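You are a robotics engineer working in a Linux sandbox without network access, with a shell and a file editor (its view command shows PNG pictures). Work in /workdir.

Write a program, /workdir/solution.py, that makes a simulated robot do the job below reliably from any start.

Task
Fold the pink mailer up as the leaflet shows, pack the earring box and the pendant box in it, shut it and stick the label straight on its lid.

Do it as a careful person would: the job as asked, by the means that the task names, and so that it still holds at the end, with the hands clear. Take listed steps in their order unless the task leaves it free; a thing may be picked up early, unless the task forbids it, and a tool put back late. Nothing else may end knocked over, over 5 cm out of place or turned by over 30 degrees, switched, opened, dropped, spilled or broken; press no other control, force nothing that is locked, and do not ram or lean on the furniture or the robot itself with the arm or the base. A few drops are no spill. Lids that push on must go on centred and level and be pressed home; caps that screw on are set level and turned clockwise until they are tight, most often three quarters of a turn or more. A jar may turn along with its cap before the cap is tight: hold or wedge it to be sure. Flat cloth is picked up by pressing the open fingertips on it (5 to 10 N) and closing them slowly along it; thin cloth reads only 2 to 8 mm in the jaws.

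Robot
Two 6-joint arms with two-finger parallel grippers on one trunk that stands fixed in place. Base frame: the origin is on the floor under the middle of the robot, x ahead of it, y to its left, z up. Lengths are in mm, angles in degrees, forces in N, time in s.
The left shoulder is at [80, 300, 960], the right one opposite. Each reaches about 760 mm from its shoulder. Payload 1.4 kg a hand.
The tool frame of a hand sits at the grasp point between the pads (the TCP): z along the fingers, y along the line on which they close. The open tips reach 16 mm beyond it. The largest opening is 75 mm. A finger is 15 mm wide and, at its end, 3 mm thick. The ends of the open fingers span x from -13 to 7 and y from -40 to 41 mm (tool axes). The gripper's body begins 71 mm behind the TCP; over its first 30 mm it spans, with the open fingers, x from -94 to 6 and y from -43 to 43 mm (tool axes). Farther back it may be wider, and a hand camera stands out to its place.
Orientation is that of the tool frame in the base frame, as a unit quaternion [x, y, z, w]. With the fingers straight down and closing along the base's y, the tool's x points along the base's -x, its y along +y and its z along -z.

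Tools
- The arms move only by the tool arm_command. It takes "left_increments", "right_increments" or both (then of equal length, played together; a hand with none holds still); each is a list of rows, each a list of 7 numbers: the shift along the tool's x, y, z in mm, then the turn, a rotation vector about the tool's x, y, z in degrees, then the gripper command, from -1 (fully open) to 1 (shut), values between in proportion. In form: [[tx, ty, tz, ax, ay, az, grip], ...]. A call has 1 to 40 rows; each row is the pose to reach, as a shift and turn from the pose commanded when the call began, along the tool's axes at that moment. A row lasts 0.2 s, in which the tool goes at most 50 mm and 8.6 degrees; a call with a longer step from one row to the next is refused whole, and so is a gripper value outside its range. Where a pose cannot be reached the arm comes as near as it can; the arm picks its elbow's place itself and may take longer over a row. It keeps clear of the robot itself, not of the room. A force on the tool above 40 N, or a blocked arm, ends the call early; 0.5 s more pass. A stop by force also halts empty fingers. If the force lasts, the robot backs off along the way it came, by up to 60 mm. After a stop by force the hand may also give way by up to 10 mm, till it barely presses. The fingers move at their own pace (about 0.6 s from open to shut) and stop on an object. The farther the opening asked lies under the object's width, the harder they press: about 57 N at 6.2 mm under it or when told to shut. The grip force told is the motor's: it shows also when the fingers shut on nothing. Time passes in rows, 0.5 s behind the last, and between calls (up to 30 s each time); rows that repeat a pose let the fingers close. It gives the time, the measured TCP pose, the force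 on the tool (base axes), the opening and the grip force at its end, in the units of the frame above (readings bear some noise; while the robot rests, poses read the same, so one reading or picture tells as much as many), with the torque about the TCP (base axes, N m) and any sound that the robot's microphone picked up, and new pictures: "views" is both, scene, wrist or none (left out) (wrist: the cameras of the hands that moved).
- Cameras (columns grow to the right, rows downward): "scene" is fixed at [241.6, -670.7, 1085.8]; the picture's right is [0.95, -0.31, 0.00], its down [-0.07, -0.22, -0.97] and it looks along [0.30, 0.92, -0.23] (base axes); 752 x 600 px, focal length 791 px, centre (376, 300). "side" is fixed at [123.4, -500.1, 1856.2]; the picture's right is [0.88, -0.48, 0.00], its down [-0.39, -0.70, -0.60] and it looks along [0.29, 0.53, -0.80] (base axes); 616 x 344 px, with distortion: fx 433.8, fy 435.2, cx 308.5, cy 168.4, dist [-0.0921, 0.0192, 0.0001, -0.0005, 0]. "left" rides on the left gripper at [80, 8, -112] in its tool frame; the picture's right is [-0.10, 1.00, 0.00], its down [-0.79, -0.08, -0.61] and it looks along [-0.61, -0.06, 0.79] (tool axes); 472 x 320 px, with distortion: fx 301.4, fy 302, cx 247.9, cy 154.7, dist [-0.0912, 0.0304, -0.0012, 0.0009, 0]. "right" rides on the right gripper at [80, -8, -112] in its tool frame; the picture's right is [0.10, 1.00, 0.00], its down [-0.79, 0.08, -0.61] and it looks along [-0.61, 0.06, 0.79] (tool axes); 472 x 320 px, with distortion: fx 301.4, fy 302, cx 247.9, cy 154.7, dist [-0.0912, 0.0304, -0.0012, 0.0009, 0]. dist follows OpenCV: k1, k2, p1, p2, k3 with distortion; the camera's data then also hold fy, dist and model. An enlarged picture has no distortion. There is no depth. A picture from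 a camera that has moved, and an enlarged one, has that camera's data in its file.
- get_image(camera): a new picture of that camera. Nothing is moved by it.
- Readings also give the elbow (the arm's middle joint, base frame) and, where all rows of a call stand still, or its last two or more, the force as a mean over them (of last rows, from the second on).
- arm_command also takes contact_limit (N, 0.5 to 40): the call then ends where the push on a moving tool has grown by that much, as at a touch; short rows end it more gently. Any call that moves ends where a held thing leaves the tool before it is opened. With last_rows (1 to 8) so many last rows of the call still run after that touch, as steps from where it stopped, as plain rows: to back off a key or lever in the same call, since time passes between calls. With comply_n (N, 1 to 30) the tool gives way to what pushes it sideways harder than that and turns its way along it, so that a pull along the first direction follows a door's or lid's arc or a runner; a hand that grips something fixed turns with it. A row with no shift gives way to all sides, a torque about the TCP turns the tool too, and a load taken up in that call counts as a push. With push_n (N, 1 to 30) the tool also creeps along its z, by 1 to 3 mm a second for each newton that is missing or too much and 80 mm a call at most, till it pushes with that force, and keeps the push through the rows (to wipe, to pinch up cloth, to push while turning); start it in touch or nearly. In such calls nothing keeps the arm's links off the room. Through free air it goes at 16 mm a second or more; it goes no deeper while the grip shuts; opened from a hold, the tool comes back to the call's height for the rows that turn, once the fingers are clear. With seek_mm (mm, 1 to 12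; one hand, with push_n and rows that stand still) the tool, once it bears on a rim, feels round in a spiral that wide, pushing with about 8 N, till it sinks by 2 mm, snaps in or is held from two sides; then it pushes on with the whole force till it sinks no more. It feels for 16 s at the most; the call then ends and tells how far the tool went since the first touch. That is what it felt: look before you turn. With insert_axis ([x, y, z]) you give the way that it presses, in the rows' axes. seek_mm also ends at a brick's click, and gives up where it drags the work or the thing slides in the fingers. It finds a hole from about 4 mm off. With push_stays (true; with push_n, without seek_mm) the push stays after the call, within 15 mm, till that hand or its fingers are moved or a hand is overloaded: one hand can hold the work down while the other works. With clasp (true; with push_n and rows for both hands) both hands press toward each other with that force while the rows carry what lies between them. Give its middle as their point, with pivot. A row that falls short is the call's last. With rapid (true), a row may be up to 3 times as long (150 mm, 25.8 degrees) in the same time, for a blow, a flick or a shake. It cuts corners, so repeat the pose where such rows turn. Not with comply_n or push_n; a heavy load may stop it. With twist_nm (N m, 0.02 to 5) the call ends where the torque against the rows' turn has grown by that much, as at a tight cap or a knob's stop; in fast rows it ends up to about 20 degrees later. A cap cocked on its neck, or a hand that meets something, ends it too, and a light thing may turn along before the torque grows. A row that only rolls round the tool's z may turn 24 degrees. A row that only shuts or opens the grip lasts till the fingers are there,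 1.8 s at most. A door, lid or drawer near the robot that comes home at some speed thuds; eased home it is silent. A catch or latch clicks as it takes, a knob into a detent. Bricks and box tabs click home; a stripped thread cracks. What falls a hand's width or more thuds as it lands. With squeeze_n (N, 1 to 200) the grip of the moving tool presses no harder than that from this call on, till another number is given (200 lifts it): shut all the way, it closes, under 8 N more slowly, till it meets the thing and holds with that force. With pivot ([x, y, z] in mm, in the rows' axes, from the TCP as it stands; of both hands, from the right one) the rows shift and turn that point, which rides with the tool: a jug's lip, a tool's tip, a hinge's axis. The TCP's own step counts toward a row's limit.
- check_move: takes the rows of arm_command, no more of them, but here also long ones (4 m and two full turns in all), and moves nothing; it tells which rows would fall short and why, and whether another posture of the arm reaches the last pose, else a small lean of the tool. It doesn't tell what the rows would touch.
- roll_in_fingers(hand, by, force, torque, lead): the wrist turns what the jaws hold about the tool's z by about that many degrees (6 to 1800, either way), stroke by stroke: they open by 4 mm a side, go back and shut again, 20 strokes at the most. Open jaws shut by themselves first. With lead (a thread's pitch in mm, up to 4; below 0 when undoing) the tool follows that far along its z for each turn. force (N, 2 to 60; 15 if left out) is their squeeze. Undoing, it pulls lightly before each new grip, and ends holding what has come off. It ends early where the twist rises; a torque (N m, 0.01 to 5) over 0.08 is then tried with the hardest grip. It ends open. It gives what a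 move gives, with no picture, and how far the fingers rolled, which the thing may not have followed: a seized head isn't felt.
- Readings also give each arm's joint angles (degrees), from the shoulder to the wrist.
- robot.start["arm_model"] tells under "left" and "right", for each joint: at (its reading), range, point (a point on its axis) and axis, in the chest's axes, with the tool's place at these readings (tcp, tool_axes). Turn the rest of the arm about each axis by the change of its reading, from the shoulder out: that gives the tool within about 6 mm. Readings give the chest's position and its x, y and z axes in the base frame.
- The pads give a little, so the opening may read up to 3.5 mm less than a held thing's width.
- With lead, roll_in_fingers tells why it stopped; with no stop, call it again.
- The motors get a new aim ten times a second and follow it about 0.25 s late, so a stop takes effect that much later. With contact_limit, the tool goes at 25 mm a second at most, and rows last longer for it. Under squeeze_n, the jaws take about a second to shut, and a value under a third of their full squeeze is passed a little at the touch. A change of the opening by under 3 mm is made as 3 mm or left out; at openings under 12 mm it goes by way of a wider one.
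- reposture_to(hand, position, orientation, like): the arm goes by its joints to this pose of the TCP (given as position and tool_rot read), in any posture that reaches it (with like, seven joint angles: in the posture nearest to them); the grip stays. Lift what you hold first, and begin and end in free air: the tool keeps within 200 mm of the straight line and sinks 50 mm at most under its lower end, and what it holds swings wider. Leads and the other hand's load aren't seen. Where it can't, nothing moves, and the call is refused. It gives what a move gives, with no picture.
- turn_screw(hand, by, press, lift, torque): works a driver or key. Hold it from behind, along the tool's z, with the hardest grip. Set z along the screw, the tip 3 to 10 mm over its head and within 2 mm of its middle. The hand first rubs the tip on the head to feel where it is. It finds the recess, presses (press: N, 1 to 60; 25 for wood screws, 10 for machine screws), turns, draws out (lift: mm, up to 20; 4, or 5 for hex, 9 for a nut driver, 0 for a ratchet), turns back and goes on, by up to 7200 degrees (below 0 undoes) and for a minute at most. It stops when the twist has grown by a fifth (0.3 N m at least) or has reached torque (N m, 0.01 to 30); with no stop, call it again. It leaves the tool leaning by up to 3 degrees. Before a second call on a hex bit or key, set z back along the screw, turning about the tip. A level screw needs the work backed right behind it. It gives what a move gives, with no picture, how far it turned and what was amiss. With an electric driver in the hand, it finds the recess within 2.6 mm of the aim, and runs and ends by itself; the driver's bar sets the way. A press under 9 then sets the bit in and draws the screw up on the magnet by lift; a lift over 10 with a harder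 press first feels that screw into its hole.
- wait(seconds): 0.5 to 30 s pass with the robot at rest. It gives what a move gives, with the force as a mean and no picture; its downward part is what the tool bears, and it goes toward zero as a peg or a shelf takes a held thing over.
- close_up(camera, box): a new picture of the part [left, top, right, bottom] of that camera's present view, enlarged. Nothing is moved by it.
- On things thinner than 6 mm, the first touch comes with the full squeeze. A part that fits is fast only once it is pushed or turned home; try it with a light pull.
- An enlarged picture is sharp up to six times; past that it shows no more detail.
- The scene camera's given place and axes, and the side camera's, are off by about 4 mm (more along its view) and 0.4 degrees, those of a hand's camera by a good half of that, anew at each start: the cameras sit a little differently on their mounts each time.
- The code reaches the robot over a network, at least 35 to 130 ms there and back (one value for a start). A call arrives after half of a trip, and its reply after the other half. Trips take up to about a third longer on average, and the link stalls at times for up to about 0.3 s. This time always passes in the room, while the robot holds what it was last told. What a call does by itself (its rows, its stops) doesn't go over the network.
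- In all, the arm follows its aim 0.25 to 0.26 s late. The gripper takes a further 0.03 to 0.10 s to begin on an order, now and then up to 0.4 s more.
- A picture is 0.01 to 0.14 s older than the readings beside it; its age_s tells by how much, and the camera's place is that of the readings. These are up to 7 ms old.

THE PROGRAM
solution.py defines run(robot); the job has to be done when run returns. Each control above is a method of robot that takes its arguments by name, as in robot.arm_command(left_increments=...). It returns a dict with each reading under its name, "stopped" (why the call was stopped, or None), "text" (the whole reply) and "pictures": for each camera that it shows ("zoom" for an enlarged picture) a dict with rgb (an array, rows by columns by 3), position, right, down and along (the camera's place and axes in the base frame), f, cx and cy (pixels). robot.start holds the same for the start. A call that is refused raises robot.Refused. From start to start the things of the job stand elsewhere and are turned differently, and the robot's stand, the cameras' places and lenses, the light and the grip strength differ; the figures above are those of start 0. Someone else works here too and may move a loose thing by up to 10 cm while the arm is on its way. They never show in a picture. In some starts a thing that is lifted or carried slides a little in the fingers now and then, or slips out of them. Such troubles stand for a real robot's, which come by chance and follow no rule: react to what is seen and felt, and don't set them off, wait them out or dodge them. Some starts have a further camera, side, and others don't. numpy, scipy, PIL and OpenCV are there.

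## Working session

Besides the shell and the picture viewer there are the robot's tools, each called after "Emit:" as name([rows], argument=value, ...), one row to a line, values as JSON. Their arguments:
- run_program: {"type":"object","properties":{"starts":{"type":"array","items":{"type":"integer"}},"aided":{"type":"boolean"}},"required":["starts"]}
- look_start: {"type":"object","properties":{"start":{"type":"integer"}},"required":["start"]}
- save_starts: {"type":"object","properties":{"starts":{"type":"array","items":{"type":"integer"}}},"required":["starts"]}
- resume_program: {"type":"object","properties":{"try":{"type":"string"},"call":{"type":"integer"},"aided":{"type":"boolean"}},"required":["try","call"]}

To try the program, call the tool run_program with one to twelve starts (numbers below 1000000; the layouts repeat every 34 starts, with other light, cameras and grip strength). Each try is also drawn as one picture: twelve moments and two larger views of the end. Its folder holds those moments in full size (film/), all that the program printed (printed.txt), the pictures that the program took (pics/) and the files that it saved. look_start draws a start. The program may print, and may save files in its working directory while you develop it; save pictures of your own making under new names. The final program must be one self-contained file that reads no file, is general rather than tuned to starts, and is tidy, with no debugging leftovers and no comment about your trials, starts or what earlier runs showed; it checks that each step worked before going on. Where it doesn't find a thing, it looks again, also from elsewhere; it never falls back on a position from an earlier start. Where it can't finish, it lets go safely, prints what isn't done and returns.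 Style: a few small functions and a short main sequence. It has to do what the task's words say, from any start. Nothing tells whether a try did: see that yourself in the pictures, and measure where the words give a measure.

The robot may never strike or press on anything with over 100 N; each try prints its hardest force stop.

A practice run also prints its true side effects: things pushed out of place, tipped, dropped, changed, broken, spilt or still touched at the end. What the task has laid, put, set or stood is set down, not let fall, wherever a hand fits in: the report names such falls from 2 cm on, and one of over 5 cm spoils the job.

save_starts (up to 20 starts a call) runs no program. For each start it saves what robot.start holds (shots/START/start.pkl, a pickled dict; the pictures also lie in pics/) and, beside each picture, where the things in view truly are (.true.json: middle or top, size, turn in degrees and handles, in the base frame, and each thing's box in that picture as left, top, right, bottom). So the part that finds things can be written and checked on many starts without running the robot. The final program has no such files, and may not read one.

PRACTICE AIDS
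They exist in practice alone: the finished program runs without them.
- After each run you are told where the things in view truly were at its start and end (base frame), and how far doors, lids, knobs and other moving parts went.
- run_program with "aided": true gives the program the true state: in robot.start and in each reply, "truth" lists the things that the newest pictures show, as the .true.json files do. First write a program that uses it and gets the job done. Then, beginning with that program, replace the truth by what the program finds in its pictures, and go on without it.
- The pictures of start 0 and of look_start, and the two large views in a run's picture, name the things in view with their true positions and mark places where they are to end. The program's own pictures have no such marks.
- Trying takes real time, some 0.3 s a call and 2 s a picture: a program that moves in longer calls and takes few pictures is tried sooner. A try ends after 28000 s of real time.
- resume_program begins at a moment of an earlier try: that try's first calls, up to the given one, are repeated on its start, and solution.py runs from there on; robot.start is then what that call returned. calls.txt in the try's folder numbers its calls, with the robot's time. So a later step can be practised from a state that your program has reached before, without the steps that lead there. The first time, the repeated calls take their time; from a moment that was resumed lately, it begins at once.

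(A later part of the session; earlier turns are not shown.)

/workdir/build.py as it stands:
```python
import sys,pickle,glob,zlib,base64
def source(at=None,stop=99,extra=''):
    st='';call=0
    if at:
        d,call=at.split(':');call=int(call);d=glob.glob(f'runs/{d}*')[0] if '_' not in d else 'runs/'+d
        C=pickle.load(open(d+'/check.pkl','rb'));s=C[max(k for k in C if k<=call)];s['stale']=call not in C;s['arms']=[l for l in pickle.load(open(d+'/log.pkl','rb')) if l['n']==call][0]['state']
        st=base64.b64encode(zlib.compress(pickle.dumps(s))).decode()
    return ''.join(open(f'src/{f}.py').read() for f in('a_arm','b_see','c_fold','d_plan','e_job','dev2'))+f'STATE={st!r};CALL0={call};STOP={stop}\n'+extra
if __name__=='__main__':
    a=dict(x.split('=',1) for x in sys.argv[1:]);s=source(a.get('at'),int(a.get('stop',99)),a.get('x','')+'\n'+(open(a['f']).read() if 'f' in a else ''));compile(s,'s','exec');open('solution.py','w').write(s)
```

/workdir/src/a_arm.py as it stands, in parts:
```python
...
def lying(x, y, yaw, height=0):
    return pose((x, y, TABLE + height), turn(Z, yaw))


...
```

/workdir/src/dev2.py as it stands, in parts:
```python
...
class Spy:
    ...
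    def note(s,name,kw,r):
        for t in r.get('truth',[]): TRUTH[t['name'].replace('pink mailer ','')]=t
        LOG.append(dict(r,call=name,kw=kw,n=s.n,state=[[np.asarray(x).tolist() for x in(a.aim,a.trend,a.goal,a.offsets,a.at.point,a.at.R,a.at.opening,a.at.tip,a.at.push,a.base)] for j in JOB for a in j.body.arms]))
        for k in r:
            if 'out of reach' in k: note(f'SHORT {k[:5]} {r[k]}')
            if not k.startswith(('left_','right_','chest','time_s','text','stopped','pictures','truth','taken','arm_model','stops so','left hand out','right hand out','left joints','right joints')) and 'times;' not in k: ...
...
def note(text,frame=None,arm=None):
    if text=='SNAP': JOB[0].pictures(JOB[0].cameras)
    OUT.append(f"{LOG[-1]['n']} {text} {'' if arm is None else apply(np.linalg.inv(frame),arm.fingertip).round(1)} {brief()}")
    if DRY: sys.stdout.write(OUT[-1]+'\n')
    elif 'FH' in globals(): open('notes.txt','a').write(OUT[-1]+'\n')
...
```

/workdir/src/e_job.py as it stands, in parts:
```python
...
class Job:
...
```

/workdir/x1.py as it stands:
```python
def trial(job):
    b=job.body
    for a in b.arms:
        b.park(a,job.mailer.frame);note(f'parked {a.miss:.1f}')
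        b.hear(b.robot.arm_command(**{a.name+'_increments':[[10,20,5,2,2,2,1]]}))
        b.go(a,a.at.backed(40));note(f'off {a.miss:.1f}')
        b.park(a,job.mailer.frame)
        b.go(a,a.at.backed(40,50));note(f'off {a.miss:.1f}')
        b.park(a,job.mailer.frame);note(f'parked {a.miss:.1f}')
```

```bash
cd /workdir && cat w8.py w6.py pv.py tr.py | head -80; python ns.py 089 5:40:90
```

```text
"""python w8.py RUN n n n 'folds' : refit of the mailer offline with overlay"""
import sys,tr,pickle,numpy as np,cv2
def views_at(d,N,g=None):
    V=[]
    for g,job,l in tr.replay(d,g):
        if l['n'] in N:
            for k,p in l['pictures'].items(): V.append(g.View([c for c in job.cameras if c.name==k][0],p))
        if l['n']==max(N): break
    g.DRY=True
    return g,job,V
def overlay(g,thing,V,reach=25):
    I=[]
    for v in V:
        im=np.uint8(v.rgb).copy();im=cv2.resize(im,None,fx=1.5,fy=1.5)
        F=g.apply(thing.frame,thing.shape(thing.seen))
        for f in F: cv2.polylines(im,[np.int32(v.pixels(f)*1.5)],True,(0,255,0),1)
        s=g.Sighting(v,thing.colour,F,reach)
        for p in s.pixels: cv2.circle(im,tuple(np.int32(p*1.5)),2,(0,0,255),-1)
        I.append(im[:480,:708] if v.camera.arm else im[250:730,200:908])
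    cv2.imwrite('v/a.png',np.hstack(I)[...,::-1])
if __name__=='__main__':
    g,job,V=views_at(sys.argv[1],[int(x) for x in sys.argv[2:-1]]);folds=eval(sys.argv[-1])
    ls=g.least_squares
    def spy(*a,**k):
        r=ls(*a,**k);print('cost %.1f'%r.cost,r.nfev,r.x.round(2));return r
    g.least_squares=spy
    print(job.mailer.angles,job.mailer.fit(V,folds),job.mailer.seen);overlay(g,job.mailer,V)
"""state of a run at a checkpoint, offline"""
import tr,pickle,types,numpy as np
def at(d,call=None):
    g=tr.module();g.DRY=True;last=None
    for g,job,l in tr.replay(d,g):
        if l['n']==call: break
    job.room.furnish(job.boxes);return g,job
def why(g,job,action,variant,places):
    r=g.Rehearsal(job.body,action,g.ORIGIN,*variant);g.WHY.clear();s=job.room.strain(r,g.motions(places))
    for i,p in enumerate(places): print(np.round(p),'%.2f'%s[i],*[w[0]+str([int(x[i]) for x in w[1:]]) for w in g.WHY])
    return r
def joints(g,r,place):
    for arm,ways in r.ways.items():
        for w in ways:
            q,m=arm.solve(g.motions([place])[0]@w.tool);print(arm.name[0],(w.point-(0,0,740)).round(),q.round(),'%.0f'%m)
def pairs(g,r,place):
    M=g.motions([place])[0];B=[]
    for arm,ways in r.ways.items():
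        q,m=arm.solve(M@np.array([w.tool for w in ways]))
        h=np.array([g.apply(M@w.tool,g.HAND_BALLS[:,:3]+np.outer(g.HAND_BALLS[:,4],g.Y)*w.opening/2) for w in ways]);B.append(np.concatenate([h,arm.forearm(q)],1))
    W=list(r.ways.values())
    for i,j in r.meetings:
        d=np.linalg.norm(B[0][i,6:,None]-B[1][j,None,6:],axis=-1)-g.RADII[6:]-g.RADII[6:,None];a,b=np.unravel_index(d.argmin(),d.shape)
        if d.min()<45: print((W[0][i].point-(0,0,740)).round(),(W[1][j].point-(0,0,740)).round(),'%.0f'%d.min(),a,b,B[0][i,6+a].round(),B[1][j,6+b].round())
"""python pv.py RUN n n n : montage of pictures by call number"""
import pickle,cv2,numpy as np,sys
L=pickle.load(open(f'/workdir/runs/{sys.argv[1]}/log.pkl','rb'));N=[int(x) for x in sys.argv[2:]]
I=[]
for l in L:
    if l['n'] in N:
        for k,p in l.get('pictures',{}).items():
            im=np.ascontiguousarray(p['rgb']);im=cv2.resize(im,(472,320)) if k!='scene' else cv2.resize(im[140:600,20:698],(472,320));cv2.putText(im,str(l['n']),(4,16),0,.6,(255,255,0),2);I.append(im)
I+=[0*I[0]]*(-len(I)%3)
cv2.imwrite('/workdir/v/a.png',np.vstack([np.hstack(I[i:i+3]) for i in range(0,len(I),3)])[...,::-1])
"""python tr.py RUN from to : fingertips in the true mailer frame per call"""
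import sys,pickle,types,glob,numpy as np,build
def module():
    mod=types.ModuleType('sol');sys.modules['sol']=mod;exec(compile(build.source(),'solution.py','exec'),mod.__dict__);return mod
def replay(d,g=None):
    g=g or module();L=pickle.load(open(f'runs/{d}/log.pkl','rb'));C=pickle.load(open(f'runs/{d}/check.pkl','rb'))
    job=g.Job(types.SimpleNamespace(start=dict(pickle.load(open('shots/9/start.pkl','rb')),**L[0])));g.LOG.append({'n':0})
    for l in L[1:]:
        for t in l.get('truth',[]): g.TRUTH[t['name'].replace('pink mailer ','')]=t
        k=[k for k in C if k<=l['n']]
        if 'left_joint angles' in l: job.body.hear(l)
        if k: f=g.Room.furnish;g.Room.furnish=lambda *a:0;g.restore(job,dict(C[max(k)],arms=l['state']));g.Room.furnish=f;yield g,job,l
if __name__=='__main__':
    for g,job,l in replay(sys.argv[1]):
        b=g.brief()
        if int(sys.argv[2])<=l['n']<=int(sys.argv[3]):
            F=g.inverse(g.true_frame(*sys.argv[4:]))
            print(l['n'],l['call'][:3],*[f"{a.name[0]}{g.apply(F,a.fingertip).round(1)} want{g.apply(F,a.at.point).round(0)} w{a.width} g{l[a.name+'_grip_force']} f{(F[:3,:3]@l[a.name+'_wrist_force']).round(0)}" for a in job.body.arms if a.name+'_increments' in l['kw']],b,l.get('stopped') or '')
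== 089_start5 47 calibrated 0.93 | 47 spot earring box 0.38 | 47 fit earr 988 282 | 49 fit earr 111 0 M397,152,-75 | 49 aside earring box here 2.58 grasp 0.00 best 0.16 [380 480 -110] | 52 box 49.2 | 53 box 49.2 | 57 aside pendant box here 0.40 grasp 0.00 best 0.26 [580 400 -110] | 60 box 46.5 | 61 box 46.5 | 68 crease a back ear 0.00 [-1, 22, 1, 1, 25, 36, 42] | 72 edge [46.9 -1.3 -0.9] | 73 pried [30.2 1.2 31.4] lBE15 | 77 flat [-33.5 -3.8 4.2] lBE172 | lBE95 | 85 stand the front wall up 0.03 [1, 15] | 87 held 0.9 [78.7 40.6 0.4] lBE91
```

```bash
cd /workdir && cat >> x1.py <<'EOF'
def run(robot):
    global FH;FH=1
    robot=Spy(robot);job=Job(robot);JOB[:]=[job];job.mailer.frame=lying(420,0,-90);note('go');trial(job)
EOF
python build.py f=x1.py
```

```text
(no output)
```

Emit:
run_program(starts=[9], aided=true)

```text
start 9: the program ran to its end; ended at 29 s after 14 calls; force stops 0; side effects: none; picture: runs/091_start9/film.png
truly, at the start (base frame, mm): pink mailer middle [398.0, 17.0, 741.0], turned -76.0 degrees; earring box middle [448.0, 272.0, 749.0], turned 8.0 degrees; pink mailer inside top [402.0, 18.0, 742.0], turned -76.0 degrees; pendant box middle [369.0, 354.0, 749.0], turned 118.0 degrees; label middle [578.0, -217.0, 802.0], turned -81.0 degrees; black clay slug middle [435.0, -420.0, 747.0], turned -90.0 degrees; white clay slug middle [435.0, -485.0, 747.0], turned -90.0 degrees; pink mailer left inner wall middle [355.0, 183.0, 741.0], turned to -0.0 degrees (shut 90.0, open 0.0); pink mailer left front ear middle [297.0, 95.0, 741.0], turned to -0.0 degrees (shut 90.0, open 0.0); pink mailer left wall top middle [363.0, 154.0, 741.0], turned to -0.0 degrees (shut 90.0, open 0.0); pink mailer left outer wall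 middle [370.0, 124.0, 741.0], turned to -0.0 degrees (shut 90.0, open 0.0); purple clay slug middle [505.0, -425.0, 747.0], turned -90.0 degrees; pink clay slug middle [505.0, -490.0, 747.0], turned -90.0 degrees; pink mailer left back ear middle [449.0, 134.0, 741.0], turned to 0.0 degrees (shut 90.0, open 0.0); pink mailer front wall middle [321.0, -3.0, 741.0], turned to 0.0 degrees (shut 90.0, open 0.0); daisy clay bead middle [435.0, 370.0, 748.0], turned -90.0 degrees
truly, at the end (base frame, mm): pink mailer middle [398.0, 17.0, 741.0], turned -76.0 degrees; earring box middle [448.0, 272.0, 749.0], turned 8.0 degrees; pink mailer inside top [402.0, 18.0, 742.0], turned -76.0 degrees; pendant box middle [369.0, 354.0, 749.0], turned 118.0 degrees; label middle [578.0, -217.0, 802.0], turned -81.0 degrees; pink mailer left inner wall middle [355.0, 183.0, 741.0], turned to -0.0 degrees (shut 90.0, open 0.0); pink mailer left wall top middle [363.0, 154.0, 741.0], turned to -0.0 degrees (shut 90.0, open 0.0); pink mailer left outer wall middle [370.0, 124.0, 741.0], turned to -0.0 degrees (shut 90.0, open 0.0); pink mailer right inner wall middle [441.0, -149.0, 741.0], turned to -0.0 degrees (shut 90.0, open 0.0); pink mailer right front ear middle [347.0, -100.0, 741.0], turned to -0.0 degrees (shut 90.0, open 0.0); pink mailer right wall top middle [433.0, -120.0, 741.0], turned to -0.0 degrees (shut 90.0, open 0.0); pink mailer left front ear middle [297.0, 95.0, 741.0], turned to -0.0 degrees (shut 90.0, open 0.0); daisy clay bead middle [435.0, 370.0, 748.0], turned -90.0 degrees; pink mailer left back ear middle [449.0, 134.0, 741.0], turned to 0.0 degrees (shut 90.0, open 0.0); pink mailer right outer wall middle [426.0, -89.0, 741.0], turned to -0.0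 degrees (shut 90.0, open 0.0); black clay slug middle [435.0, -420.0, 747.0], turned -90.0 degrees
truly, parts that move: pink mailer left inner wall turns from 90 (shut) to 0 (open) degrees: -0 at the start, -0 to -0 on the way, -0 at the end; pink mailer left front ear turns from 90 (shut) to 0 (open) degrees: -0 at the start, -0 to -0 on the way, -0 at the end; pink mailer left wall top turns from 90 (shut) to 0 (open) degrees: -0 at the start, -0 to -0 on the way, -0 at the end; pink mailer left outer wall turns from 90 (shut) to 0 (open) degrees: -0 at the start, -0 to -0 on the way, -0 at the end; pink mailer left back ear turns from 90 (shut) to 0 (open) degrees: 0 at the start, 0 to 0 on the way, 0 at the end; pink mailer front wall turns from 90 (shut) to 0 (open) degrees: 0 at the start, 0 to 0 on the way, 0 at the end; pink mailer left lid wing turns from 90 (shut) to 0 (open) degrees: 0 at the start, 0 to 0 on the way, 0 at the end; pink mailer right inner wall turns from 90 (shut) to 0 (open) degrees: -0 at the start, -0 to -0 on the way, -0 at the end
```

```bash
cd /workdir && cut -c1-100 runs/091*/notes.txt | tr '\n' '|'; python build.py x="TRIES=3"
```

```text
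0 go  |1 parked 2.3  |3 off 24.4  |4 astray: 23.7  |5 now 4.8  |6 off 1.6  |7 parked 1.2  |8 parked 1.0  |10 off 26.2  |11 astray: 25.7  |12 now 9.5  |13 off 0.9  |14 parked 0.5  |
```

Emit:
run_program(starts=[9,10,12,14,15,16,17,18,19,21,22,23], aided=true)

```text
start 9: the program ran to its end; ended at 826 s after 320 calls; force stops 0; side effects: none; picture: runs/092_start9/film.png
truly, at the start (base frame, mm): pink mailer middle [398.0, 17.0, 741.0], turned -76.0 degrees; earring box middle [448.0, 272.0, 749.0], turned 8.0 degrees; pink mailer inside top [402.0, 18.0, 742.0], turned -76.0 degrees; pendant box middle [369.0, 354.0, 749.0], turned 118.0 degrees; label middle [578.0, -217.0, 802.0], turned -81.0 degrees; black clay slug middle [435.0, -420.0, 747.0], turned -90.0 degrees; white clay slug middle [435.0, -485.0, 747.0], turned -90.0 degrees; pink mailer left inner wall middle [355.0, 183.0, 741.0], turned to -0.0 degrees (shut 90.0, open 0.0); pink mailer left front ear middle [297.0, 95.0, 741.0], turned to -0.0 degrees (shut 90.0, open 0.0); pink mailer left wall top middle [363.0, 154.0, 741.0], turned to -0.0 degrees (shut 90.0, open 0.0); pink mailer left outer wall middle [370.0, 124.0, 741.0], turned to -0.0 degrees (shut 90.0, open 0.0); purple clay slug middle [505.0, -425.0, 747.0], turned -90.0 degrees; pink clay slug middle [505.0, -490.0, 747.0], turned -90.0 degrees; pink mailer left back ear middle [449.0, 134.0, 741.0], turned to 0.0 degrees (shut 90.0, open 0.0); pink mailer front wall middle [321.0, -3.0, 741.0], turned to 0.0 degrees (shut 90.0, open 0.0); daisy clay bead middle [435.0, 370.0, 748.0], turned -90.0 degrees
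truly, at the end (base frame, mm): pink mailer middle [414.0, 19.0, 741.0], turned -77.0 degrees; earring box middle [407.0, 57.0, 751.0], turned -77.0 degrees; pink mailer inside top [418.0, 20.0, 742.0], turned -77.0 degrees; pendant box middle [427.0, -9.0, 751.0], turned 103.0 degrees; label middle [424.0, -1.0, 798.0], turned -76.0 degrees; pink mailer left wall top middle [395.0, 96.0, 799.0], turned to 89.2 degrees (shut 90.0, open 0.0); daisy clay bead middle [435.0, 370.0, 748.0], turned -90.0 degrees; pink mailer left outer wall middle [395.0, 98.0, 770.0], turned to 89.5 degrees (shut 90.0, open 0.0); pink mailer right wall top middle [432.0, -58.0, 799.0], turned to 89.0 degrees (shut 90.0, open 0.0); pink mailer left front ear middle [367.0, 89.0, 769.0], turned to 89.4 degrees (shut 90.0, open 0.0); pink mailer right front ear middle [404.0, -64.0, 769.0], turned to 89.4 degrees (shut 90.0, open 0.0); pink mailer left inner wall middle [396.0, 93.0, 771.0], turned to 90.1 degrees (shut 90.0, open 0.0); pink mailer left lid wing middle [397.0, 89.0, 775.0], turned to 90.6 degrees (shut 90.0, open 0.0); pink mailer left back ear middle [423.0, 102.0, 768.0], turned to 89.5 degrees (shut 90.0, open 0.0); pink mailer right outer wall middle [432.0, -60.0, 770.0], turned to 89.5 degrees (shut 90.0, open 0.0); pink mailer right lid wing middle [430.0, -51.0, 775.0], turned to 91.1 degrees (shut 90.0, open 0.0)
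truly, parts that move: pink mailer left inner wall turns from 90 (shut) to 0 (open) degrees: -0 at the start, -0 to 104.9 on the way, 90.1 at the end; pink mailer left front ear turns from 90 (shut) to 0 (open) degrees: -0 at the start, -78.1 to 172.1 on the way, 89.4 at the end; pink mailer left wall top turns from 90 (shut) to 0 (open) degrees: -0 at the start, -0 to 100.8 on the way, 89.2 at the end; pink mailer left outer wall turns from 90 (shut) to 0 (open) degrees: -0 at the start, -1.2 to 90.4 on the way, 89.5 at the end; pink mailer left back ear turns from 90 (shut) to 0 (open) degrees: 0 at the start, -0.3 to 172 on the way, 89.5 at the end; pink mailer front wall turns from 90 (shut) to 0 (open) degrees: 0 at the start, 0 to 163.8 on the way, 89.4 at the end; pink mailer right wall top turns from 90 (shut) to 0 (open) degrees: -0 at the start, -0 to 100.5 on the way, 89 at the end; pink mailer right inner wall turns from 90 (shut) to 0 (open) degrees: -0 at the start, -0 to 104.6 on the way, 90.3 at the end
320 DONE

start 10: the program ran to its end; ended at 945 s after 395 calls; force stops 0; side effects: mailer on the floor; picture: runs/092_start10/film.png
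truly, at the start (base frame, mm): pink mailer middle [488.0, -50.0, 741.0], turned 144.0 degrees; earring box middle [450.0, 231.0, 749.0], turned 81.0 degrees; pink mailer inside top [485.0, -54.0, 742.0], turned 144.0 degrees; pendant box middle [584.0, 174.0, 749.0], turned -149.0 degrees; label middle [454.0, -340.0, 802.0], turned -111.0 degrees; pink mailer lid middle [394.0, -179.0, 741.0], turned to -0.0 degrees (shut 90.0, open 0.0); pink mailer tuck flap middle [350.0, -240.0, 741.0], turned to -0.0 degrees (shut 90.0, open 0.0); pink mailer right lid wing middle [318.0, -125.0, 741.0], turned to 0.0 degrees (shut 90.0, open 0.0); brass spacer bead middle [425.0, 540.0, 744.0], turned -90.0 degrees; pen finial middle [425.0, 450.0, 747.0], turned -90.0 degrees; pink mailer back wall middle [441.0, -115.0, 741.0], turned to -0.0 degrees (shut 90.0, open 0.0); pink mailer right back ear middle [360.0, -55.0, 741.0], turned to 0.0 degrees (shut 90.0, open 0.0); pink mailer left lid wing middle [470.0, -235.0, 741.0], turned to 0.0 degrees (shut 90.0, open 0.0); brass spacer bead middle [435.0, 380.0, 744.0], turned -90.0 degrees; label stand middle [456.0, -340.0, 771.0], turned -111.0 degrees; pink mailer left back ear middle [523.0, -173.0, 741.0], turned to 0.0 degrees (shut 90.0, open 0.0)
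truly, at the end (base frame, mm): pink mailer middle [540.0, 48.0, 60.0], turned -90.0 degrees; pendant box middle [456.0, 5.0, 19.0], turned -90.0 degrees; label middle [454.0, -340.0, 802.0], turned -111.0 degrees; daisy clay bead middle [435.0, 320.0, 748.0], turned -90.0 degrees; label stand middle [456.0, -340.0, 771.0], turned -111.0 degrees; brass spacer bead middle [435.0, 380.0, 744.0], turned -90.0 degrees; white clay bead middle [505.0, 320.0, 745.0], turned -90.0 degrees; pink clay bead middle [505.0, 380.0, 746.0], turned -90.0 degrees; pen finial middle [425.0, 450.0, 747.0], turned -90.0 degrees; teal clay bead middle [575.0, 320.0, 745.0], turned -90.0 degrees; black clay slug middle [435.0, -470.0, 747.0], turned -90.0 degrees; purple clay bead middle [575.0, 380.0, 746.0], turned -90.0 degrees; purple clay slug middle [505.0, -475.0, 747.0], turned -90.0 degrees
truly, parts that move: pink mailer lid turns from 90 (shut) to 0 (open) degrees: -0 at the start, -36.9 to 64.6 on the way, 26 at the end; pink mailer tuck flap turns from 90 (shut) to 0 (open) degrees: -0 at the start, -0.1 to 172 on the way, 95.9 at the end; pink mailer right lid wing turns from 90 (shut) to 0 (open) degrees: 0 at the start, 0 to 172 on the way, 91 at the end; pink mailer back wall turns from 90 (shut) to 0 (open) degrees: -0 at the start, -0.8 to 92.1 on the way, 89.9 at the end; pink mailer right back ear turns from 90 (shut) to 0 (open) degrees: 0 at the start, 0 to 172 on the way, 89.5 at the end; pink mailer left lid wing turns from 90 (shut) to 0 (open) degrees: 0 at the start, 0 to 172.1 on the way, 90.7 at the end; pink mailer left back ear turns from 90 (shut) to 0 (open) degrees: 0 at the start, 0 to 172 on the way, 89.4 at the end; pink mailer right front ear turns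 from 90 (shut) to 0 (open) degrees: -0 at the start, -71.4 to 172.1 on the way, 89.4 at the end
395 GAVE UP shut the lid

start 12: the program ran to its end; ended at 449 s after 195 calls; force stops 0; side effects: none; picture: runs/092_start12/film.png
truly, at the start (base frame, mm): pink mailer middle [510.0, -37.0, 741.0], turned 47.0 degrees; earring box middle [449.0, 307.0, 749.0], turned 57.0 degrees; pink mailer inside top [507.0, -34.0, 742.0], turned 47.0 degrees; pendant box middle [620.0, 282.0, 749.0], turned -176.0 degrees; label middle [596.0, -252.0, 802.0], turned -85.0 degrees; pink mailer left inner wall middle [394.0, -163.0, 741.0], turned to -0.0 degrees (shut 90.0, open 0.0); pink mailer left wall top middle [415.0, -141.0, 741.0], turned to -0.0 degrees (shut 90.0, open 0.0); pink mailer left outer wall middle [436.0, -118.0, 741.0], turned to -0.0 degrees (shut 90.0, open 0.0); pink mailer tuck flap middle [338.0, 122.0, 741.0], turned to -0.0 degrees (shut 90.0, open 0.0); pink mailer left back ear middle [385.0, -58.0, 741.0], turned to 0.0 degrees (shut 90.0, open 0.0); pink mailer left front ear middle [500.0, -164.0, 741.0], turned to -0.0 degrees (shut 90.0, open 0.0); pink mailer lid middle [394.0, 71.0, 741.0], turned to -0.0 degrees (shut 90.0, open 0.0); pink mailer left lid wing middle [329.0, 3.0, 741.0], turned to 0.0 degrees (shut 90.0, open 0.0); pink mailer right lid wing middle [457.0, 141.0, 741.0], turned to 0.0 degrees (shut 90.0, open 0.0); pink mailer back wall middle [452.0, 18.0, 741.0], turned to -0.0 degrees (shut 90.0, open 0.0); pink mailer front wall middle [569.0, -91.0, 741.0], turned to 0.0 degrees (shut 90.0, open 0.0)
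truly, at the end (base frame, mm): pink mailer middle [383.0, -3.0, 741.0], turned -87.0 degrees; earring box middle [449.0, 307.0, 749.0], turned 57.0 degrees; pink mailer inside top [387.0, -3.0, 742.0], turned -87.0 degrees; pendant box middle [618.0, 322.0, 749.0], turned -130.0 degrees; label middle [596.0, -252.0, 802.0], turned -85.0 degrees; pink mailer right front ear middle [323.0, -107.0, 764.0], turned to 1.1 degrees (shut 90.0, open 0.0); pink mailer front wall middle [317.0, -7.0, 765.0], turned to 57.2 degrees (shut 90.0, open 0.0); pink mailer right outer wall middle [389.0, -113.0, 741.0], turned to 0.0 degrees (shut 90.0, open 0.0); pink mailer right wall top middle [390.0, -145.0, 741.0], turned to 0.9 degrees (shut 90.0, open 0.0); pink mailer right inner wall middle [392.0, -175.0, 742.0], turned to 0.7 degrees (shut 90.0, open 0.0); pink mailer right back ear middle [466.0, -78.0, 763.0], turned to 89.4 degrees (shut 90.0, open 0.0); pink mailer back wall middle [463.0, 0.0, 741.0], turned to -0.3 degrees (shut 90.0, open 0.0); pink mailer left front ear middle [313.0, 94.0, 764.0], turned to 0.8 degrees (shut 90.0, open 0.0); pink mailer left outer wall middle [378.0, 106.0, 741.0], turned to 0.2 degrees (shut 90.0, open 0.0); pink mailer left inner wall middle [375.0, 168.0, 741.0], turned to 0.0 degrees (shut 90.0, open 0.0); pink mailer left wall top middle [377.0, 138.0, 741.0], turned to 0.0 degrees (shut 90.0, open 0.0)
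truly, parts that move: pink mailer left inner wall turns from 90 (shut) to 0 (open) degrees: -0 at the start, -0 to -0 on the way, 0 at the end; pink mailer left wall top turns from 90 (shut) to 0 (open) degrees: -0 at the start, -0 to -0 on the way, 0 at the end; pink mailer left outer wall turns from 90 (shut) to 0 (open) degrees: -0 at the start, -0.1 to 0.2 on the way, 0.2 at the end; pink mailer tuck flap turns from 90 (shut) to 0 (open) degrees: -0 at the start, -0 to 0.5 on the way, 0.5 at the end; pink mailer left back ear turns from 90 (shut) to 0 (open) degrees: 0 at the start, 0 to 0.6 on the way, 0.6 at the end; pink mailer left front ear turns from 90 (shut) to 0 (open) degrees: -0 at the start, -0 to 0.8 on the way, 0.8 at the end; pink mailer lid turns from 90 (shut) to 0 (open) degrees: -0 at the start, -0.3 to 2.1 on the way, 0.2 at the end; pink mailer left lid wing turns from 90 (shut) to 0 (open) degrees: 0 at the start, 0 to 0.5 on the way, 0.5 at the end
195 GAVE UP crease the other back ear

start 14: the program ran to its end; ended at 951 s after 386 calls; force stops 0; side effects: none; picture: runs/092_start14/film.png
truly, at the start (base frame, mm): pink mailer middle [488.0, -34.0, 741.0], turned -51.0 degrees; earring box middle [376.0, 245.0, 749.0], turned 154.0 degrees; pink mailer inside top [491.0, -32.0, 742.0], turned -51.0 degrees; pendant box middle [479.0, 231.0, 749.0], turned 94.0 degrees; label middle [584.0, -318.0, 802.0], turned -128.0 degrees; pink mailer front wall middle [427.0, -85.0, 741.0], turned to 0.0 degrees (shut 90.0, open 0.0); pink mailer right front ear middle [492.0, -162.0, 741.0], turned to -0.0 degrees (shut 90.0, open 0.0); pink mailer left front ear middle [364.0, -6.0, 741.0], turned to -0.0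 degrees (shut 90.0, open 0.0); pink mailer left inner wall middle [379.0, 99.0, 741.0], turned to -0.0 degrees (shut 90.0, open 0.0); pink mailer left wall top middle [398.0, 75.0, 741.0], turned to -0.0 degrees (shut 90.0, open 0.0); pink mailer right outer wall middle [558.0, -119.0, 741.0], turned to -0.0 degrees (shut 90.0, open 0.0); pink mailer left outer wall middle [418.0, 51.0, 741.0], turned to -0.0 degrees (shut 90.0, open 0.0); pink mailer right wall top middle [578.0, -143.0, 741.0], turned to -0.0 degrees (shut 90.0, open 0.0); pink mailer right inner wall middle [597.0, -167.0, 741.0], turned to -0.0 degrees (shut 90.0, open 0.0); pink mailer left back ear middle [485.0, 93.0, 741.0], turned to 0.0 degrees (shut 90.0, open 0.0); label stand middle [586.0, -319.0, 771.0], turned -128.0 degrees
truly, at the end (base frame, mm): pink mailer middle [418.0, 15.0, 741.0], turned -83.0 degrees; earring box middle [420.0, 54.0, 751.0], turned -82.0 degrees; pendant box middle [427.0, -13.0, 751.0], turned 92.0 degrees; label middle [584.0, -318.0, 802.0], turned -128.0 degrees; pink mailer left lid wing middle [404.0, 86.0, 811.0], turned to 90.5 degrees (shut 90.0, open 0.0); pink mailer left wall top middle [407.0, 93.0, 799.0], turned to 89.5 degrees (shut 90.0, open 0.0); pink mailer left front ear middle [379.0, 89.0, 768.0], turned to 89.5 degrees (shut 90.0, open 0.0); pink mailer left outer wall middle [407.0, 95.0, 770.0], turned to 89.5 degrees (shut 90.0, open 0.0); pink mailer left inner wall middle [408.0, 90.0, 771.0], turned to 89.8 degrees (shut 90.0, open 0.0); daisy clay bead middle [435.0, 320.0, 748.0], turned -90.0 degrees; pink mailer left back ear middle [435.0, 96.0, 768.0], turned to 89.5 degrees (shut 90.0, open 0.0); pink mailer tuck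 flap middle [366.0, 8.0, 841.0], turned to 72.5 degrees (shut 90.0, open 0.0); pink mailer right lid wing middle [423.0, -58.0, 811.0], turned to 90.9 degrees (shut 90.0, open 0.0); pink mailer right wall top middle [428.0, -64.0, 799.0], turned to 87.9 degrees (shut 90.0, open 0.0); pink mailer right front ear middle [400.0, -67.0, 768.0], turned to 89.5 degrees (shut 90.0, open 0.0); brass spacer bead middle [435.0, 380.0, 744.0], turned -90.0 degrees
truly, parts that move: pink mailer front wall turns from 90 (shut) to 0 (open) degrees: 0 at the start, 0 to 162.5 on the way, 90.7 at the end; pink mailer right front ear turns from 90 (shut) to 0 (open) degrees: -0 at the start, -74.2 to 172.1 on the way, 89.5 at the end; pink mailer left front ear turns from 90 (shut) to 0 (open) degrees: -0 at the start, -74.2 to 172.1 on the way, 89.5 at the end; pink mailer left inner wall turns from 90 (shut) to 0 (open) degrees: -0 at the start, -0 to 104.8 on the way, 89.8 at the end; pink mailer left wall top turns from 90 (shut) to 0 (open) degrees: -0 at the start, -0 to 100.1 on the way, 89.5 at the end; pink mailer right outer wall turns from 90 (shut) to 0 (open) degrees: -0 at the start, -0.5 to 89.7 on the way, 89.5 at the end; pink mailer left outer wall turns from 90 (shut) to 0 (open) degrees: -0 at the start, -0.1 to 90.3 on the way, 89.5 at the end; pink mailer right wall top turns from 90 (shut) to 0 (open) degrees: -0 at the start, -0 to 100.2 on the way, 87.9 at the end
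386 GAVE UP shut the lid

start 15: the program ran to its end; ended at 892 s after 339 calls; force stops 0; side effects: none; picture: runs/092_start15/film.png
truly, at the start (base frame, mm): pink mailer middle [452.0, 169.0, 741.0], turned -106.0 degrees; earring box middle [316.0, 375.0, 749.0], turned 5.0 degrees; pink mailer inside top [456.0, 168.0, 742.0], turned -106.0 degrees; pendant box middle [411.0, 347.0, 750.0], turned 61.0 degrees; label middle [505.0, -232.0, 802.0], turned -98.0 degrees; pink mailer right front ear middle [350.0, 93.0, 741.0], turned to 0.0 degrees (shut 90.0, open 0.0); pink mailer left front ear middle [404.0, 286.0, 741.0], turned to -0.0 degrees (shut 90.0, open 0.0); daisy clay bead middle [385.0, 420.0, 748.0], turned -90.0 degrees; pink mailer right inner wall middle [406.0, 3.0, 741.0], turned to 0.0 degrees (shut 90.0, open 0.0); pink mailer right wall top middle [415.0, 32.0, 741.0], turned to 0.0 degrees (shut 90.0, open 0.0); pink mailer front wall middle [376.0, 190.0, 741.0], turned to 0.0 degrees (shut 90.0, open 0.0); pink mailer right outer wall middle [423.0, 63.0, 741.0], turned to -0.0 degrees (shut 90.0, open 0.0); brass spacer bead middle [385.0, 480.0, 744.0], turned -90.0 degrees; white clay bead middle [455.0, 420.0, 745.0], turned -90.0 degrees; pink mailer left outer wall middle [482.0, 275.0, 741.0], turned to -0.0 degrees (shut 90.0, open 0.0); pink mailer left wall top middle [490.0, 305.0, 741.0], turned to 0.0 degrees (shut 90.0, open 0.0)
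truly, at the end (base frame, mm): pink mailer middle [397.0, 1.0, 741.0], turned -85.0 degrees; earring box middle [394.0, 38.0, 751.0], turned -84.0 degrees; pendant box middle [400.0, -27.0, 751.0], turned 95.0 degrees; label middle [403.0, -27.0, 798.0], turned -85.0 degrees; pink mailer left wall top middle [390.0, 80.0, 799.0], turned to 87.4 degrees (shut 90.0, open 0.0); black clay slug middle [385.0, -370.0, 747.0], turned -90.0 degrees; pink mailer right wall top middle [404.0, -77.0, 799.0], turned to 87.9 degrees (shut 90.0, open 0.0); pink mailer left front ear middle [361.0, 77.0, 769.0], turned to 89.4 degrees (shut 90.0, open 0.0); pink mailer left outer wall middle [390.0, 82.0, 770.0], turned to 89.5 degrees (shut 90.0, open 0.0); pink mailer left inner wall middle [390.0, 77.0, 771.0], turned to 91.9 degrees (shut 90.0, open 0.0); pink mailer left lid wing middle [391.0, 73.0, 775.0], turned to 90.6 degrees (shut 90.0, open 0.0); pink mailer right outer wall middle [404.0, -80.0, 770.0], turned to 89.5 degrees (shut 90.0, open 0.0); pink mailer right inner wall middle [404.0, -75.0, 771.0], turned to 91.4 degrees (shut 90.0, open 0.0); pink mailer right lid wing middle [403.0, -71.0, 775.0], turned to 91.0 degrees (shut 90.0, open 0.0); pink mailer left back ear middle [418.0, 82.0, 768.0], turned to 89.5 degrees (shut 90.0, open 0.0); label stand middle [506.0, -232.0, 771.0], turned -98.0 degrees
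truly, parts that move: pink mailer right front ear turns from 90 (shut) to 0 (open) degrees: 0 at the start, -75.7 to 172.1 on the way, 89.4 at the end; pink mailer left front ear turns from 90 (shut) to 0 (open) degrees: -0 at the start, -75.7 to 172.1 on the way, 89.4 at the end; pink mailer right inner wall turns from 90 (shut) to 0 (open) degrees: 0 at the start, 0 to 105.6 on the way, 91.4 at the end; pink mailer right wall top turns from 90 (shut) to 0 (open) degrees: 0 at the start, 0 to 100.4 on the way, 87.9 at the end; pink mailer front wall turns from 90 (shut) to 0 (open) degrees: 0 at the start, 0 to 163 on the way, 89.4 at the end; pink mailer right outer wall turns from 90 (shut) to 0 (open) degrees: -0 at the start, -0.9 to 89.7 on the way, 89.5 at the end; pink mailer left outer wall turns from 90 (shut) to 0 (open) degrees: -0 at the start, -0 to 90.4 on the way, 89.5 at the end; pink mailer left wall top turns from 90 (shut) to 0 (open) degrees: 0 at the start, 0 to 101.2 on the way, 87.4 at the end
339 DONE

start 16: the program ran to its end; ended at 1043 s after 411 calls; force stops 0; side effects: none; picture: runs/092_start16/film.png
truly, at the start (base frame, mm): pink mailer middle [325.0, -59.0, 741.0], turned -91.0 degrees; earring box middle [264.0, 232.0, 749.0], turned -43.0 degrees; pink mailer inside top [329.0, -59.0, 742.0], turned -91.0 degrees; pendant box middle [484.0, 196.0, 749.0], turned -83.0 degrees; label middle [462.0, -241.0, 802.0], turned -122.0 degrees; pink mailer left inner wall middle [328.0, 113.0, 741.0], turned to -0.0 degrees (shut 90.0, open 0.0); pink mailer right outer wall middle [324.0, -169.0, 741.0], turned to -0.0 degrees (shut 90.0, open 0.0); pink mailer left wall top middle [327.0, 82.0,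 741.0], turned to -0.0 degrees (shut 90.0, open 0.0); pink mailer right back ear middle [402.0, -161.0, 741.0], turned to 0.0 degrees (shut 90.0, open 0.0); pink mailer right wall top middle [323.0, -200.0, 741.0], turned to -0.0 degrees (shut 90.0, open 0.0); pink mailer left outer wall middle [327.0, 51.0, 741.0], turned to -0.0 degrees (shut 90.0, open 0.0); pink mailer right inner wall middle [323.0, -231.0, 741.0], turned to -0.0 degrees (shut 90.0, open 0.0); label stand middle [463.0, -242.0, 771.0], turned -122.0 degrees; pink mailer left front ear middle [248.0, 43.0, 741.0], turned to -0.0 degrees (shut 90.0, open 0.0); pink mailer right front ear middle [246.0, -158.0, 741.0], turned to -0.0 degrees (shut 90.0, open 0.0); pink mailer back wall middle [405.0, -60.0, 741.0], turned to -0.0 degrees (shut 90.0, open 0.0)
truly, at the end (base frame, mm): pink mailer middle [384.0, -8.0, 741.0], turned -98.0 degrees; earring box middle [391.0, 28.0, 751.0], turned -8.0 degrees; pink mailer inside top [388.0, -8.0, 742.0], turned -98.0 degrees; pendant box middle [379.0, -35.0, 751.0], turned -100.0 degrees; label middle [384.0, -36.0, 799.0], turned -99.0 degrees; pink mailer right wall top middle [373.0, -86.0, 799.0], turned to 88.1 degrees (shut 90.0, open 0.0); daisy clay bead middle [335.0, 370.0, 748.0], turned -90.0 degrees; label stand middle [463.0, -242.0, 771.0], turned -123.0 degrees; pink mailer left wall top middle [394.0, 70.0, 799.0], turned to 88.9 degrees (shut 90.0, open 0.0); pink mailer left front ear middle [366.0, 74.0, 769.0], turned to 89.4 degrees (shut 90.0, open 0.0); pink mailer right front ear middle [344.0, -82.0, 769.0], turned to 89.4 degrees (shut 90.0, open 0.0); pink mailer right outer wall middle [373.0, -88.0, 770.0], turned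 to 89.5 degrees (shut 90.0, open 0.0); pink mailer right inner wall middle [374.0, -83.0, 771.0], turned to 91.2 degrees (shut 90.0, open 0.0); pink mailer right lid wing middle [374.0, -79.0, 775.0], turned to 90.9 degrees (shut 90.0, open 0.0); pink mailer left outer wall middle [395.0, 73.0, 770.0], turned to 89.5 degrees (shut 90.0, open 0.0); pink mailer left lid wing middle [394.0, 64.0, 775.0], turned to 90.9 degrees (shut 90.0, open 0.0)
truly, parts that move: pink mailer left inner wall turns from 90 (shut) to 0 (open) degrees: -0 at the start, -0 to 104.5 on the way, 90.3 at the end; pink mailer right outer wall turns from 90 (shut) to 0 (open) degrees: -0 at the start, -0.1 to 89.7 on the way, 89.5 at the end; pink mailer left wall top turns from 90 (shut) to 0 (open) degrees: -0 at the start, -0 to 100.2 on the way, 88.9 at the end; pink mailer right back ear turns from 90 (shut) to 0 (open) degrees: 0 at the start, -1 to 172 on the way, 89.5 at the end; pink mailer right wall top turns from 90 (shut) to 0 (open) degrees: -0 at the start, -0 to 100.4 on the way, 88.1 at the end; pink mailer left outer wall turns from 90 (shut) to 0 (open) degrees: -0 at the start, -0.1 to 90.4 on the way, 89.5 at the end; pink mailer right inner wall turns from 90 (shut) to 0 (open) degrees: -0 at the start, -0 to 105.4 on the way, 91.2 at the end; pink mailer left front ear turns from 90 (shut) to 0 (open) degrees: -0 at the start, -77.1 to 172.1 on the way, 89.4 at the end
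411 DONE

start 17: the program ran to its end; ended at 943 s after 352 calls; force stops 0; side effects: none; picture: runs/092_start17/film.png
truly, at the start (base frame, mm): pink mailer middle [463.0, -6.0, 741.0], turned -114.0 degrees; earring box middle [377.0, 197.0, 749.0], turned 133.0 degrees; pink mailer inside top [467.0, -8.0, 742.0], turned -114.0 degrees; pendant box middle [655.0, 124.0, 749.0], turned 138.0 degrees; label middle [552.0, -367.0, 802.0], turned -62.0 degrees; pink mailer right front ear middle [350.0, -66.0, 741.0], turned to -0.0 degrees (shut 90.0, open 0.0); pink mailer right inner wall middle [392.0, -163.0, 741.0], turned to -0.0 degrees (shut 90.0, open 0.0); brass spacer bead middle [425.0, 490.0, 744.0], turned -90.0 degrees; pink mailer right wall top middle [405.0, -135.0, 741.0], turned to -0.0 degrees (shut 90.0, open 0.0); pink mailer right outer wall middle [418.0, -106.0, 741.0], turned to -0.0 degrees (shut 90.0, open 0.0); pen finial middle [425.0, 400.0, 747.0], turned -90.0 degrees; ink refill middle [535.0, 570.0, 777.0], turned -90.0 degrees; pink mailer front wall middle [391.0, 27.0, 741.0], turned to 0.0 degrees (shut 90.0, open 0.0); pink mailer right back ear middle [493.0, -130.0, 741.0], turned to 0.0 degrees (shut 90.0, open 0.0); pen parts block middle [535.0, 570.0, 757.0], turned -90.0 degrees; marble pen holder middle [535.0, 430.0, 761.0], turned -90.0 degrees
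truly, at the end (base frame, mm): pink mailer middle [424.0, -1.0, 741.0], turned -78.0 degrees; earring box middle [422.0, 38.0, 751.0], turned -169.0 degrees; pink mailer inside top [428.0, 0.0, 742.0], turned -78.0 degrees; pendant box middle [435.0, -27.0, 751.0], turned 100.0 degrees; label middle [430.0, -23.0, 798.0], turned -78.0 degrees; daisy clay bead middle [435.0, 270.0, 748.0], turned -90.0 degrees; brass spacer bead middle [435.0, 330.0, 744.0], turned -90.0 degrees; pink mailer left wall top middle [408.0, 76.0, 799.0], turned to 87.7 degrees (shut 90.0, open 0.0); pink mailer left outer wall middle [407.0, 79.0, 770.0], turned to 89.5 degrees (shut 90.0, open 0.0); pink mailer right wall top middle [441.0, -78.0, 799.0], turned to 88.6 degrees (shut 90.0, open 0.0); pink mailer left front ear middle [379.0, 70.0, 769.0], turned to 89.4 degrees (shut 90.0, open 0.0); pink mailer right front ear middle [412.0, -84.0, 769.0], turned to 89.4 degrees (shut 90.0, open 0.0); pink mailer left inner wall middle [408.0, 74.0, 771.0], turned to 91.6 degrees (shut 90.0, open 0.0); pink mailer left lid wing middle [409.0, 70.0, 775.0], turned to 90.9 degrees (shut 90.0, open 0.0); pink mailer left back ear middle [435.0, 82.0, 768.0], turned to 89.5 degrees (shut 90.0, open 0.0); white clay bead middle [505.0, 270.0, 745.0], turned -90.0 degrees
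truly, parts that move: pink mailer right front ear turns from 90 (shut) to 0 (open) degrees: -0 at the start, -75.1 to 172.1 on the way, 89.4 at the end; pink mailer right inner wall turns from 90 (shut) to 0 (open) degrees: -0 at the start, -0 to 105.6 on the way, 90.7 at the end; pink mailer right wall top turns from 90 (shut) to 0 (open) degrees: -0 at the start, -0 to 100.4 on the way, 88.6 at the end; pink mailer right outer wall turns from 90 (shut) to 0 (open) degrees: -0 at the start, -0 to 89.7 on the way, 89.5 at the end; pink mailer front wall turns from 90 (shut) to 0 (open) degrees: 0 at the start, 0 to 162.7 on the way, 89.4 at the end; pink mailer right back ear turns from 90 (shut) to 0 (open) degrees: 0 at the start, 0 to 172 on the way, 89.5 at the end; pink mailer left front ear turns from 90 (shut) to 0 (open) degrees: -0 at the start, -75.1 to 172.1 on the way, 89.4 at the end; pink mailer left outer wall turns from 90 (shut) to 0 (open) degrees: -0 at the start, -1.6 to 90.4 on the way, 89.5 at the end
352 DONE

start 18: the program ran to its end; ended at 691 s after 293 calls; force stops 0; side effects: none; picture: runs/092_start18/film.png
truly, at the start (base frame, mm): pink mailer middle [473.0, 115.0, 741.0], turned -93.0 degrees; earring box middle [376.0, 347.0, 749.0], turned -171.0 degrees; pink mailer inside top [477.0, 115.0, 742.0], turned -93.0 degrees; pendant box middle [635.0, 308.0, 749.0], turned -42.0 degrees; label middle [506.0, -230.0, 802.0], turned -72.0 degrees; pink mailer right front ear middle [389.0, 19.0, 741.0], turned to -0.0 degrees (shut 90.0, open 0.0); pink mailer left front ear middle [400.0, 220.0, 741.0], turned to -0.0 degrees (shut 90.0, open 0.0); pink mailer right inner wall middle [464.0, -56.0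, 741.0], turned to -0.0 degrees (shut 90.0, open 0.0); pink mailer front wall middle [393.0, 119.0, 741.0], turned to 0.0 degrees (shut 90.0, open 0.0); pink mailer right wall top middle [465.0, -26.0, 741.0], turned to -0.0 degrees (shut 90.0, open 0.0); pink mailer right outer wall middle [467.0, 5.0, 741.0], turned to -0.0 degrees (shut 90.0, open 0.0); pink mailer left outer wall middle [478.0, 225.0, 741.0], turned to -0.0 degrees (shut 90.0, open 0.0); pink mailer left wall top middle [480.0, 256.0, 741.0], turned to -0.0 degrees (shut 90.0, open 0.0); pink mailer left inner wall middle [482.0, 287.0, 741.0], turned to -0.0 degrees (shut 90.0, open 0.0); label stand middle [507.0, -230.0, 771.0], turned -72.0 degrees; pink mailer right back ear middle [546.0, 11.0, 741.0], turned to 0.0 degrees (shut 90.0, open 0.0)
truly, at the end (base frame, mm): pink mailer middle [405.0, -4.0, 741.0], turned -92.0 degrees; earring box middle [376.0, 347.0, 749.0], turned -171.0 degrees; pink mailer inside top [409.0, -4.0, 742.0], turned -92.0 degrees; pendant box middle [624.0, 342.0, 749.0], turned -50.0 degrees; label middle [506.0, -230.0, 802.0], turned -72.0 degrees; pink mailer right wall top middle [401.0, -120.0, 789.0], turned to 66.2 degrees (shut 90.0, open 0.0); pink mailer right inner wall middle [402.0, -96.0, 808.0], turned to 25.3 degrees (shut 90.0, open 0.0); pink mailer right lid wing middle [456.0, -100.0, 850.0], turned to 0.3 degrees (shut 90.0, open 0.0); pink mailer right outer wall middle [401.0, -103.0, 764.0], turned to 51.5 degrees (shut 90.0, open 0.0); pink mailer right front ear middle [372.0, -82.0, 769.0], turned to 88.8 degrees (shut 90.0, open 0.0); pink mailer left lid wing middle [463.0, 88.0, 850.0], turned to 1.0 degrees (shut 90.0, open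 0.0); pink mailer left wall top middle [408.0, 74.0, 799.0], turned to 92.0 degrees (shut 90.0, open 0.0); pink mailer left front ear middle [378.0, 75.0, 769.0], turned to 89.4 degrees (shut 90.0, open 0.0); black clay slug middle [435.0, -370.0, 747.0], turned -90.0 degrees; pink mailer right back ear middle [432.0, -84.0, 769.0], turned to 88.9 degrees (shut 90.0, open 0.0); pink mailer left outer wall middle [408.0, 77.0, 770.0], turned to 89.5 degrees (shut 90.0, open 0.0)
truly, parts that move: pink mailer right front ear turns from 90 (shut) to 0 (open) degrees: -0 at the start, -75.3 to 172.1 on the way, 88.8 at the end; pink mailer left front ear turns from 90 (shut) to 0 (open) degrees: -0 at the start, -75.3 to 172.1 on the way, 89.4 at the end; pink mailer right inner wall turns from 90 (shut) to 0 (open) degrees: -0 at the start, -11 to 53.5 on the way, 25.3 at the end; pink mailer front wall turns from 90 (shut) to 0 (open) degrees: 0 at the start, 0 to 162.8 on the way, 88.1 at the end; pink mailer right wall top turns from 90 (shut) to 0 (open) degrees: -0 at the start, -0 to 116.7 on the way, 66.2 at the end; pink mailer right outer wall turns from 90 (shut) to 0 (open) degrees: -0 at the start, -0.8 to 90.8 on the way, 51.5 at the end; pink mailer left outer wall turns from 90 (shut) to 0 (open) degrees: -0 at the start, -0 to 90.4 on the way, 89.5 at the end; pink mailer left wall top turns from 90 (shut) to 0 (open) degrees: -0 at the start, -0 to 100 on the way, 92 at the end
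293 GAVE UP roll the other side wall

start 19: the program ran to its end; ended at 921 s after 355 calls; force stops 0; side effects: none; picture: runs/092_start19/film.png
truly, at the start (base frame, mm): pink mailer middle [355.0, -110.0, 741.0], turned -64.0 degrees; earring box middle [425.0, 213.0, 749.0], turned -21.0 degrees; pink mailer inside top [358.0, -108.0, 742.0], turned -64.0 degrees; pendant box middle [552.0, 91.0, 750.0], turned -145.0 degrees; label middle [557.0, -379.0, 802.0], turned -116.0 degrees; pink mailer left inner wall middle [280.0, 45.0, 741.0], turned to 0.0 degrees (shut 90.0, open 0.0); pink mailer left wall top middle [293.0, 17.0, 741.0], turned to 0.0 degrees (shut 90.0, open 0.0); pink mailer left back ear middle [382.0, 14.0, 741.0], turned to 0.0 degrees (shut 90.0, open 0.0); pink mailer left outer wall middle [307.0, -11.0, 741.0], turned to -0.0 degrees (shut 90.0, open 0.0); pink mailer left lid wing middle [458.0, 44.0, 741.0], turned to 0.0 degrees (shut 90.0, open 0.0); pink mailer right front ear middle [328.0, -235.0, 741.0], turned to -0.0 degrees (shut 90.0, open 0.0); pink mailer left front ear middle [241.0, -54.0, 741.0], turned to -0.0 degrees (shut 90.0, open 0.0); pink mailer right outer wall middle [403.0, -209.0, 741.0], turned to -0.0 degrees (shut 90.0, open 0.0); pink mailer right wall top middle [416.0, -237.0, 741.0], turned to -0.0 degrees (shut 90.0, open 0.0); pink mailer front wall middle [283.0, -145.0, 741.0], turned to -0.0 degrees (shut 90.0, open 0.0); daisy clay bead middle [385.0, 270.0, 748.0], turned -90.0 degrees
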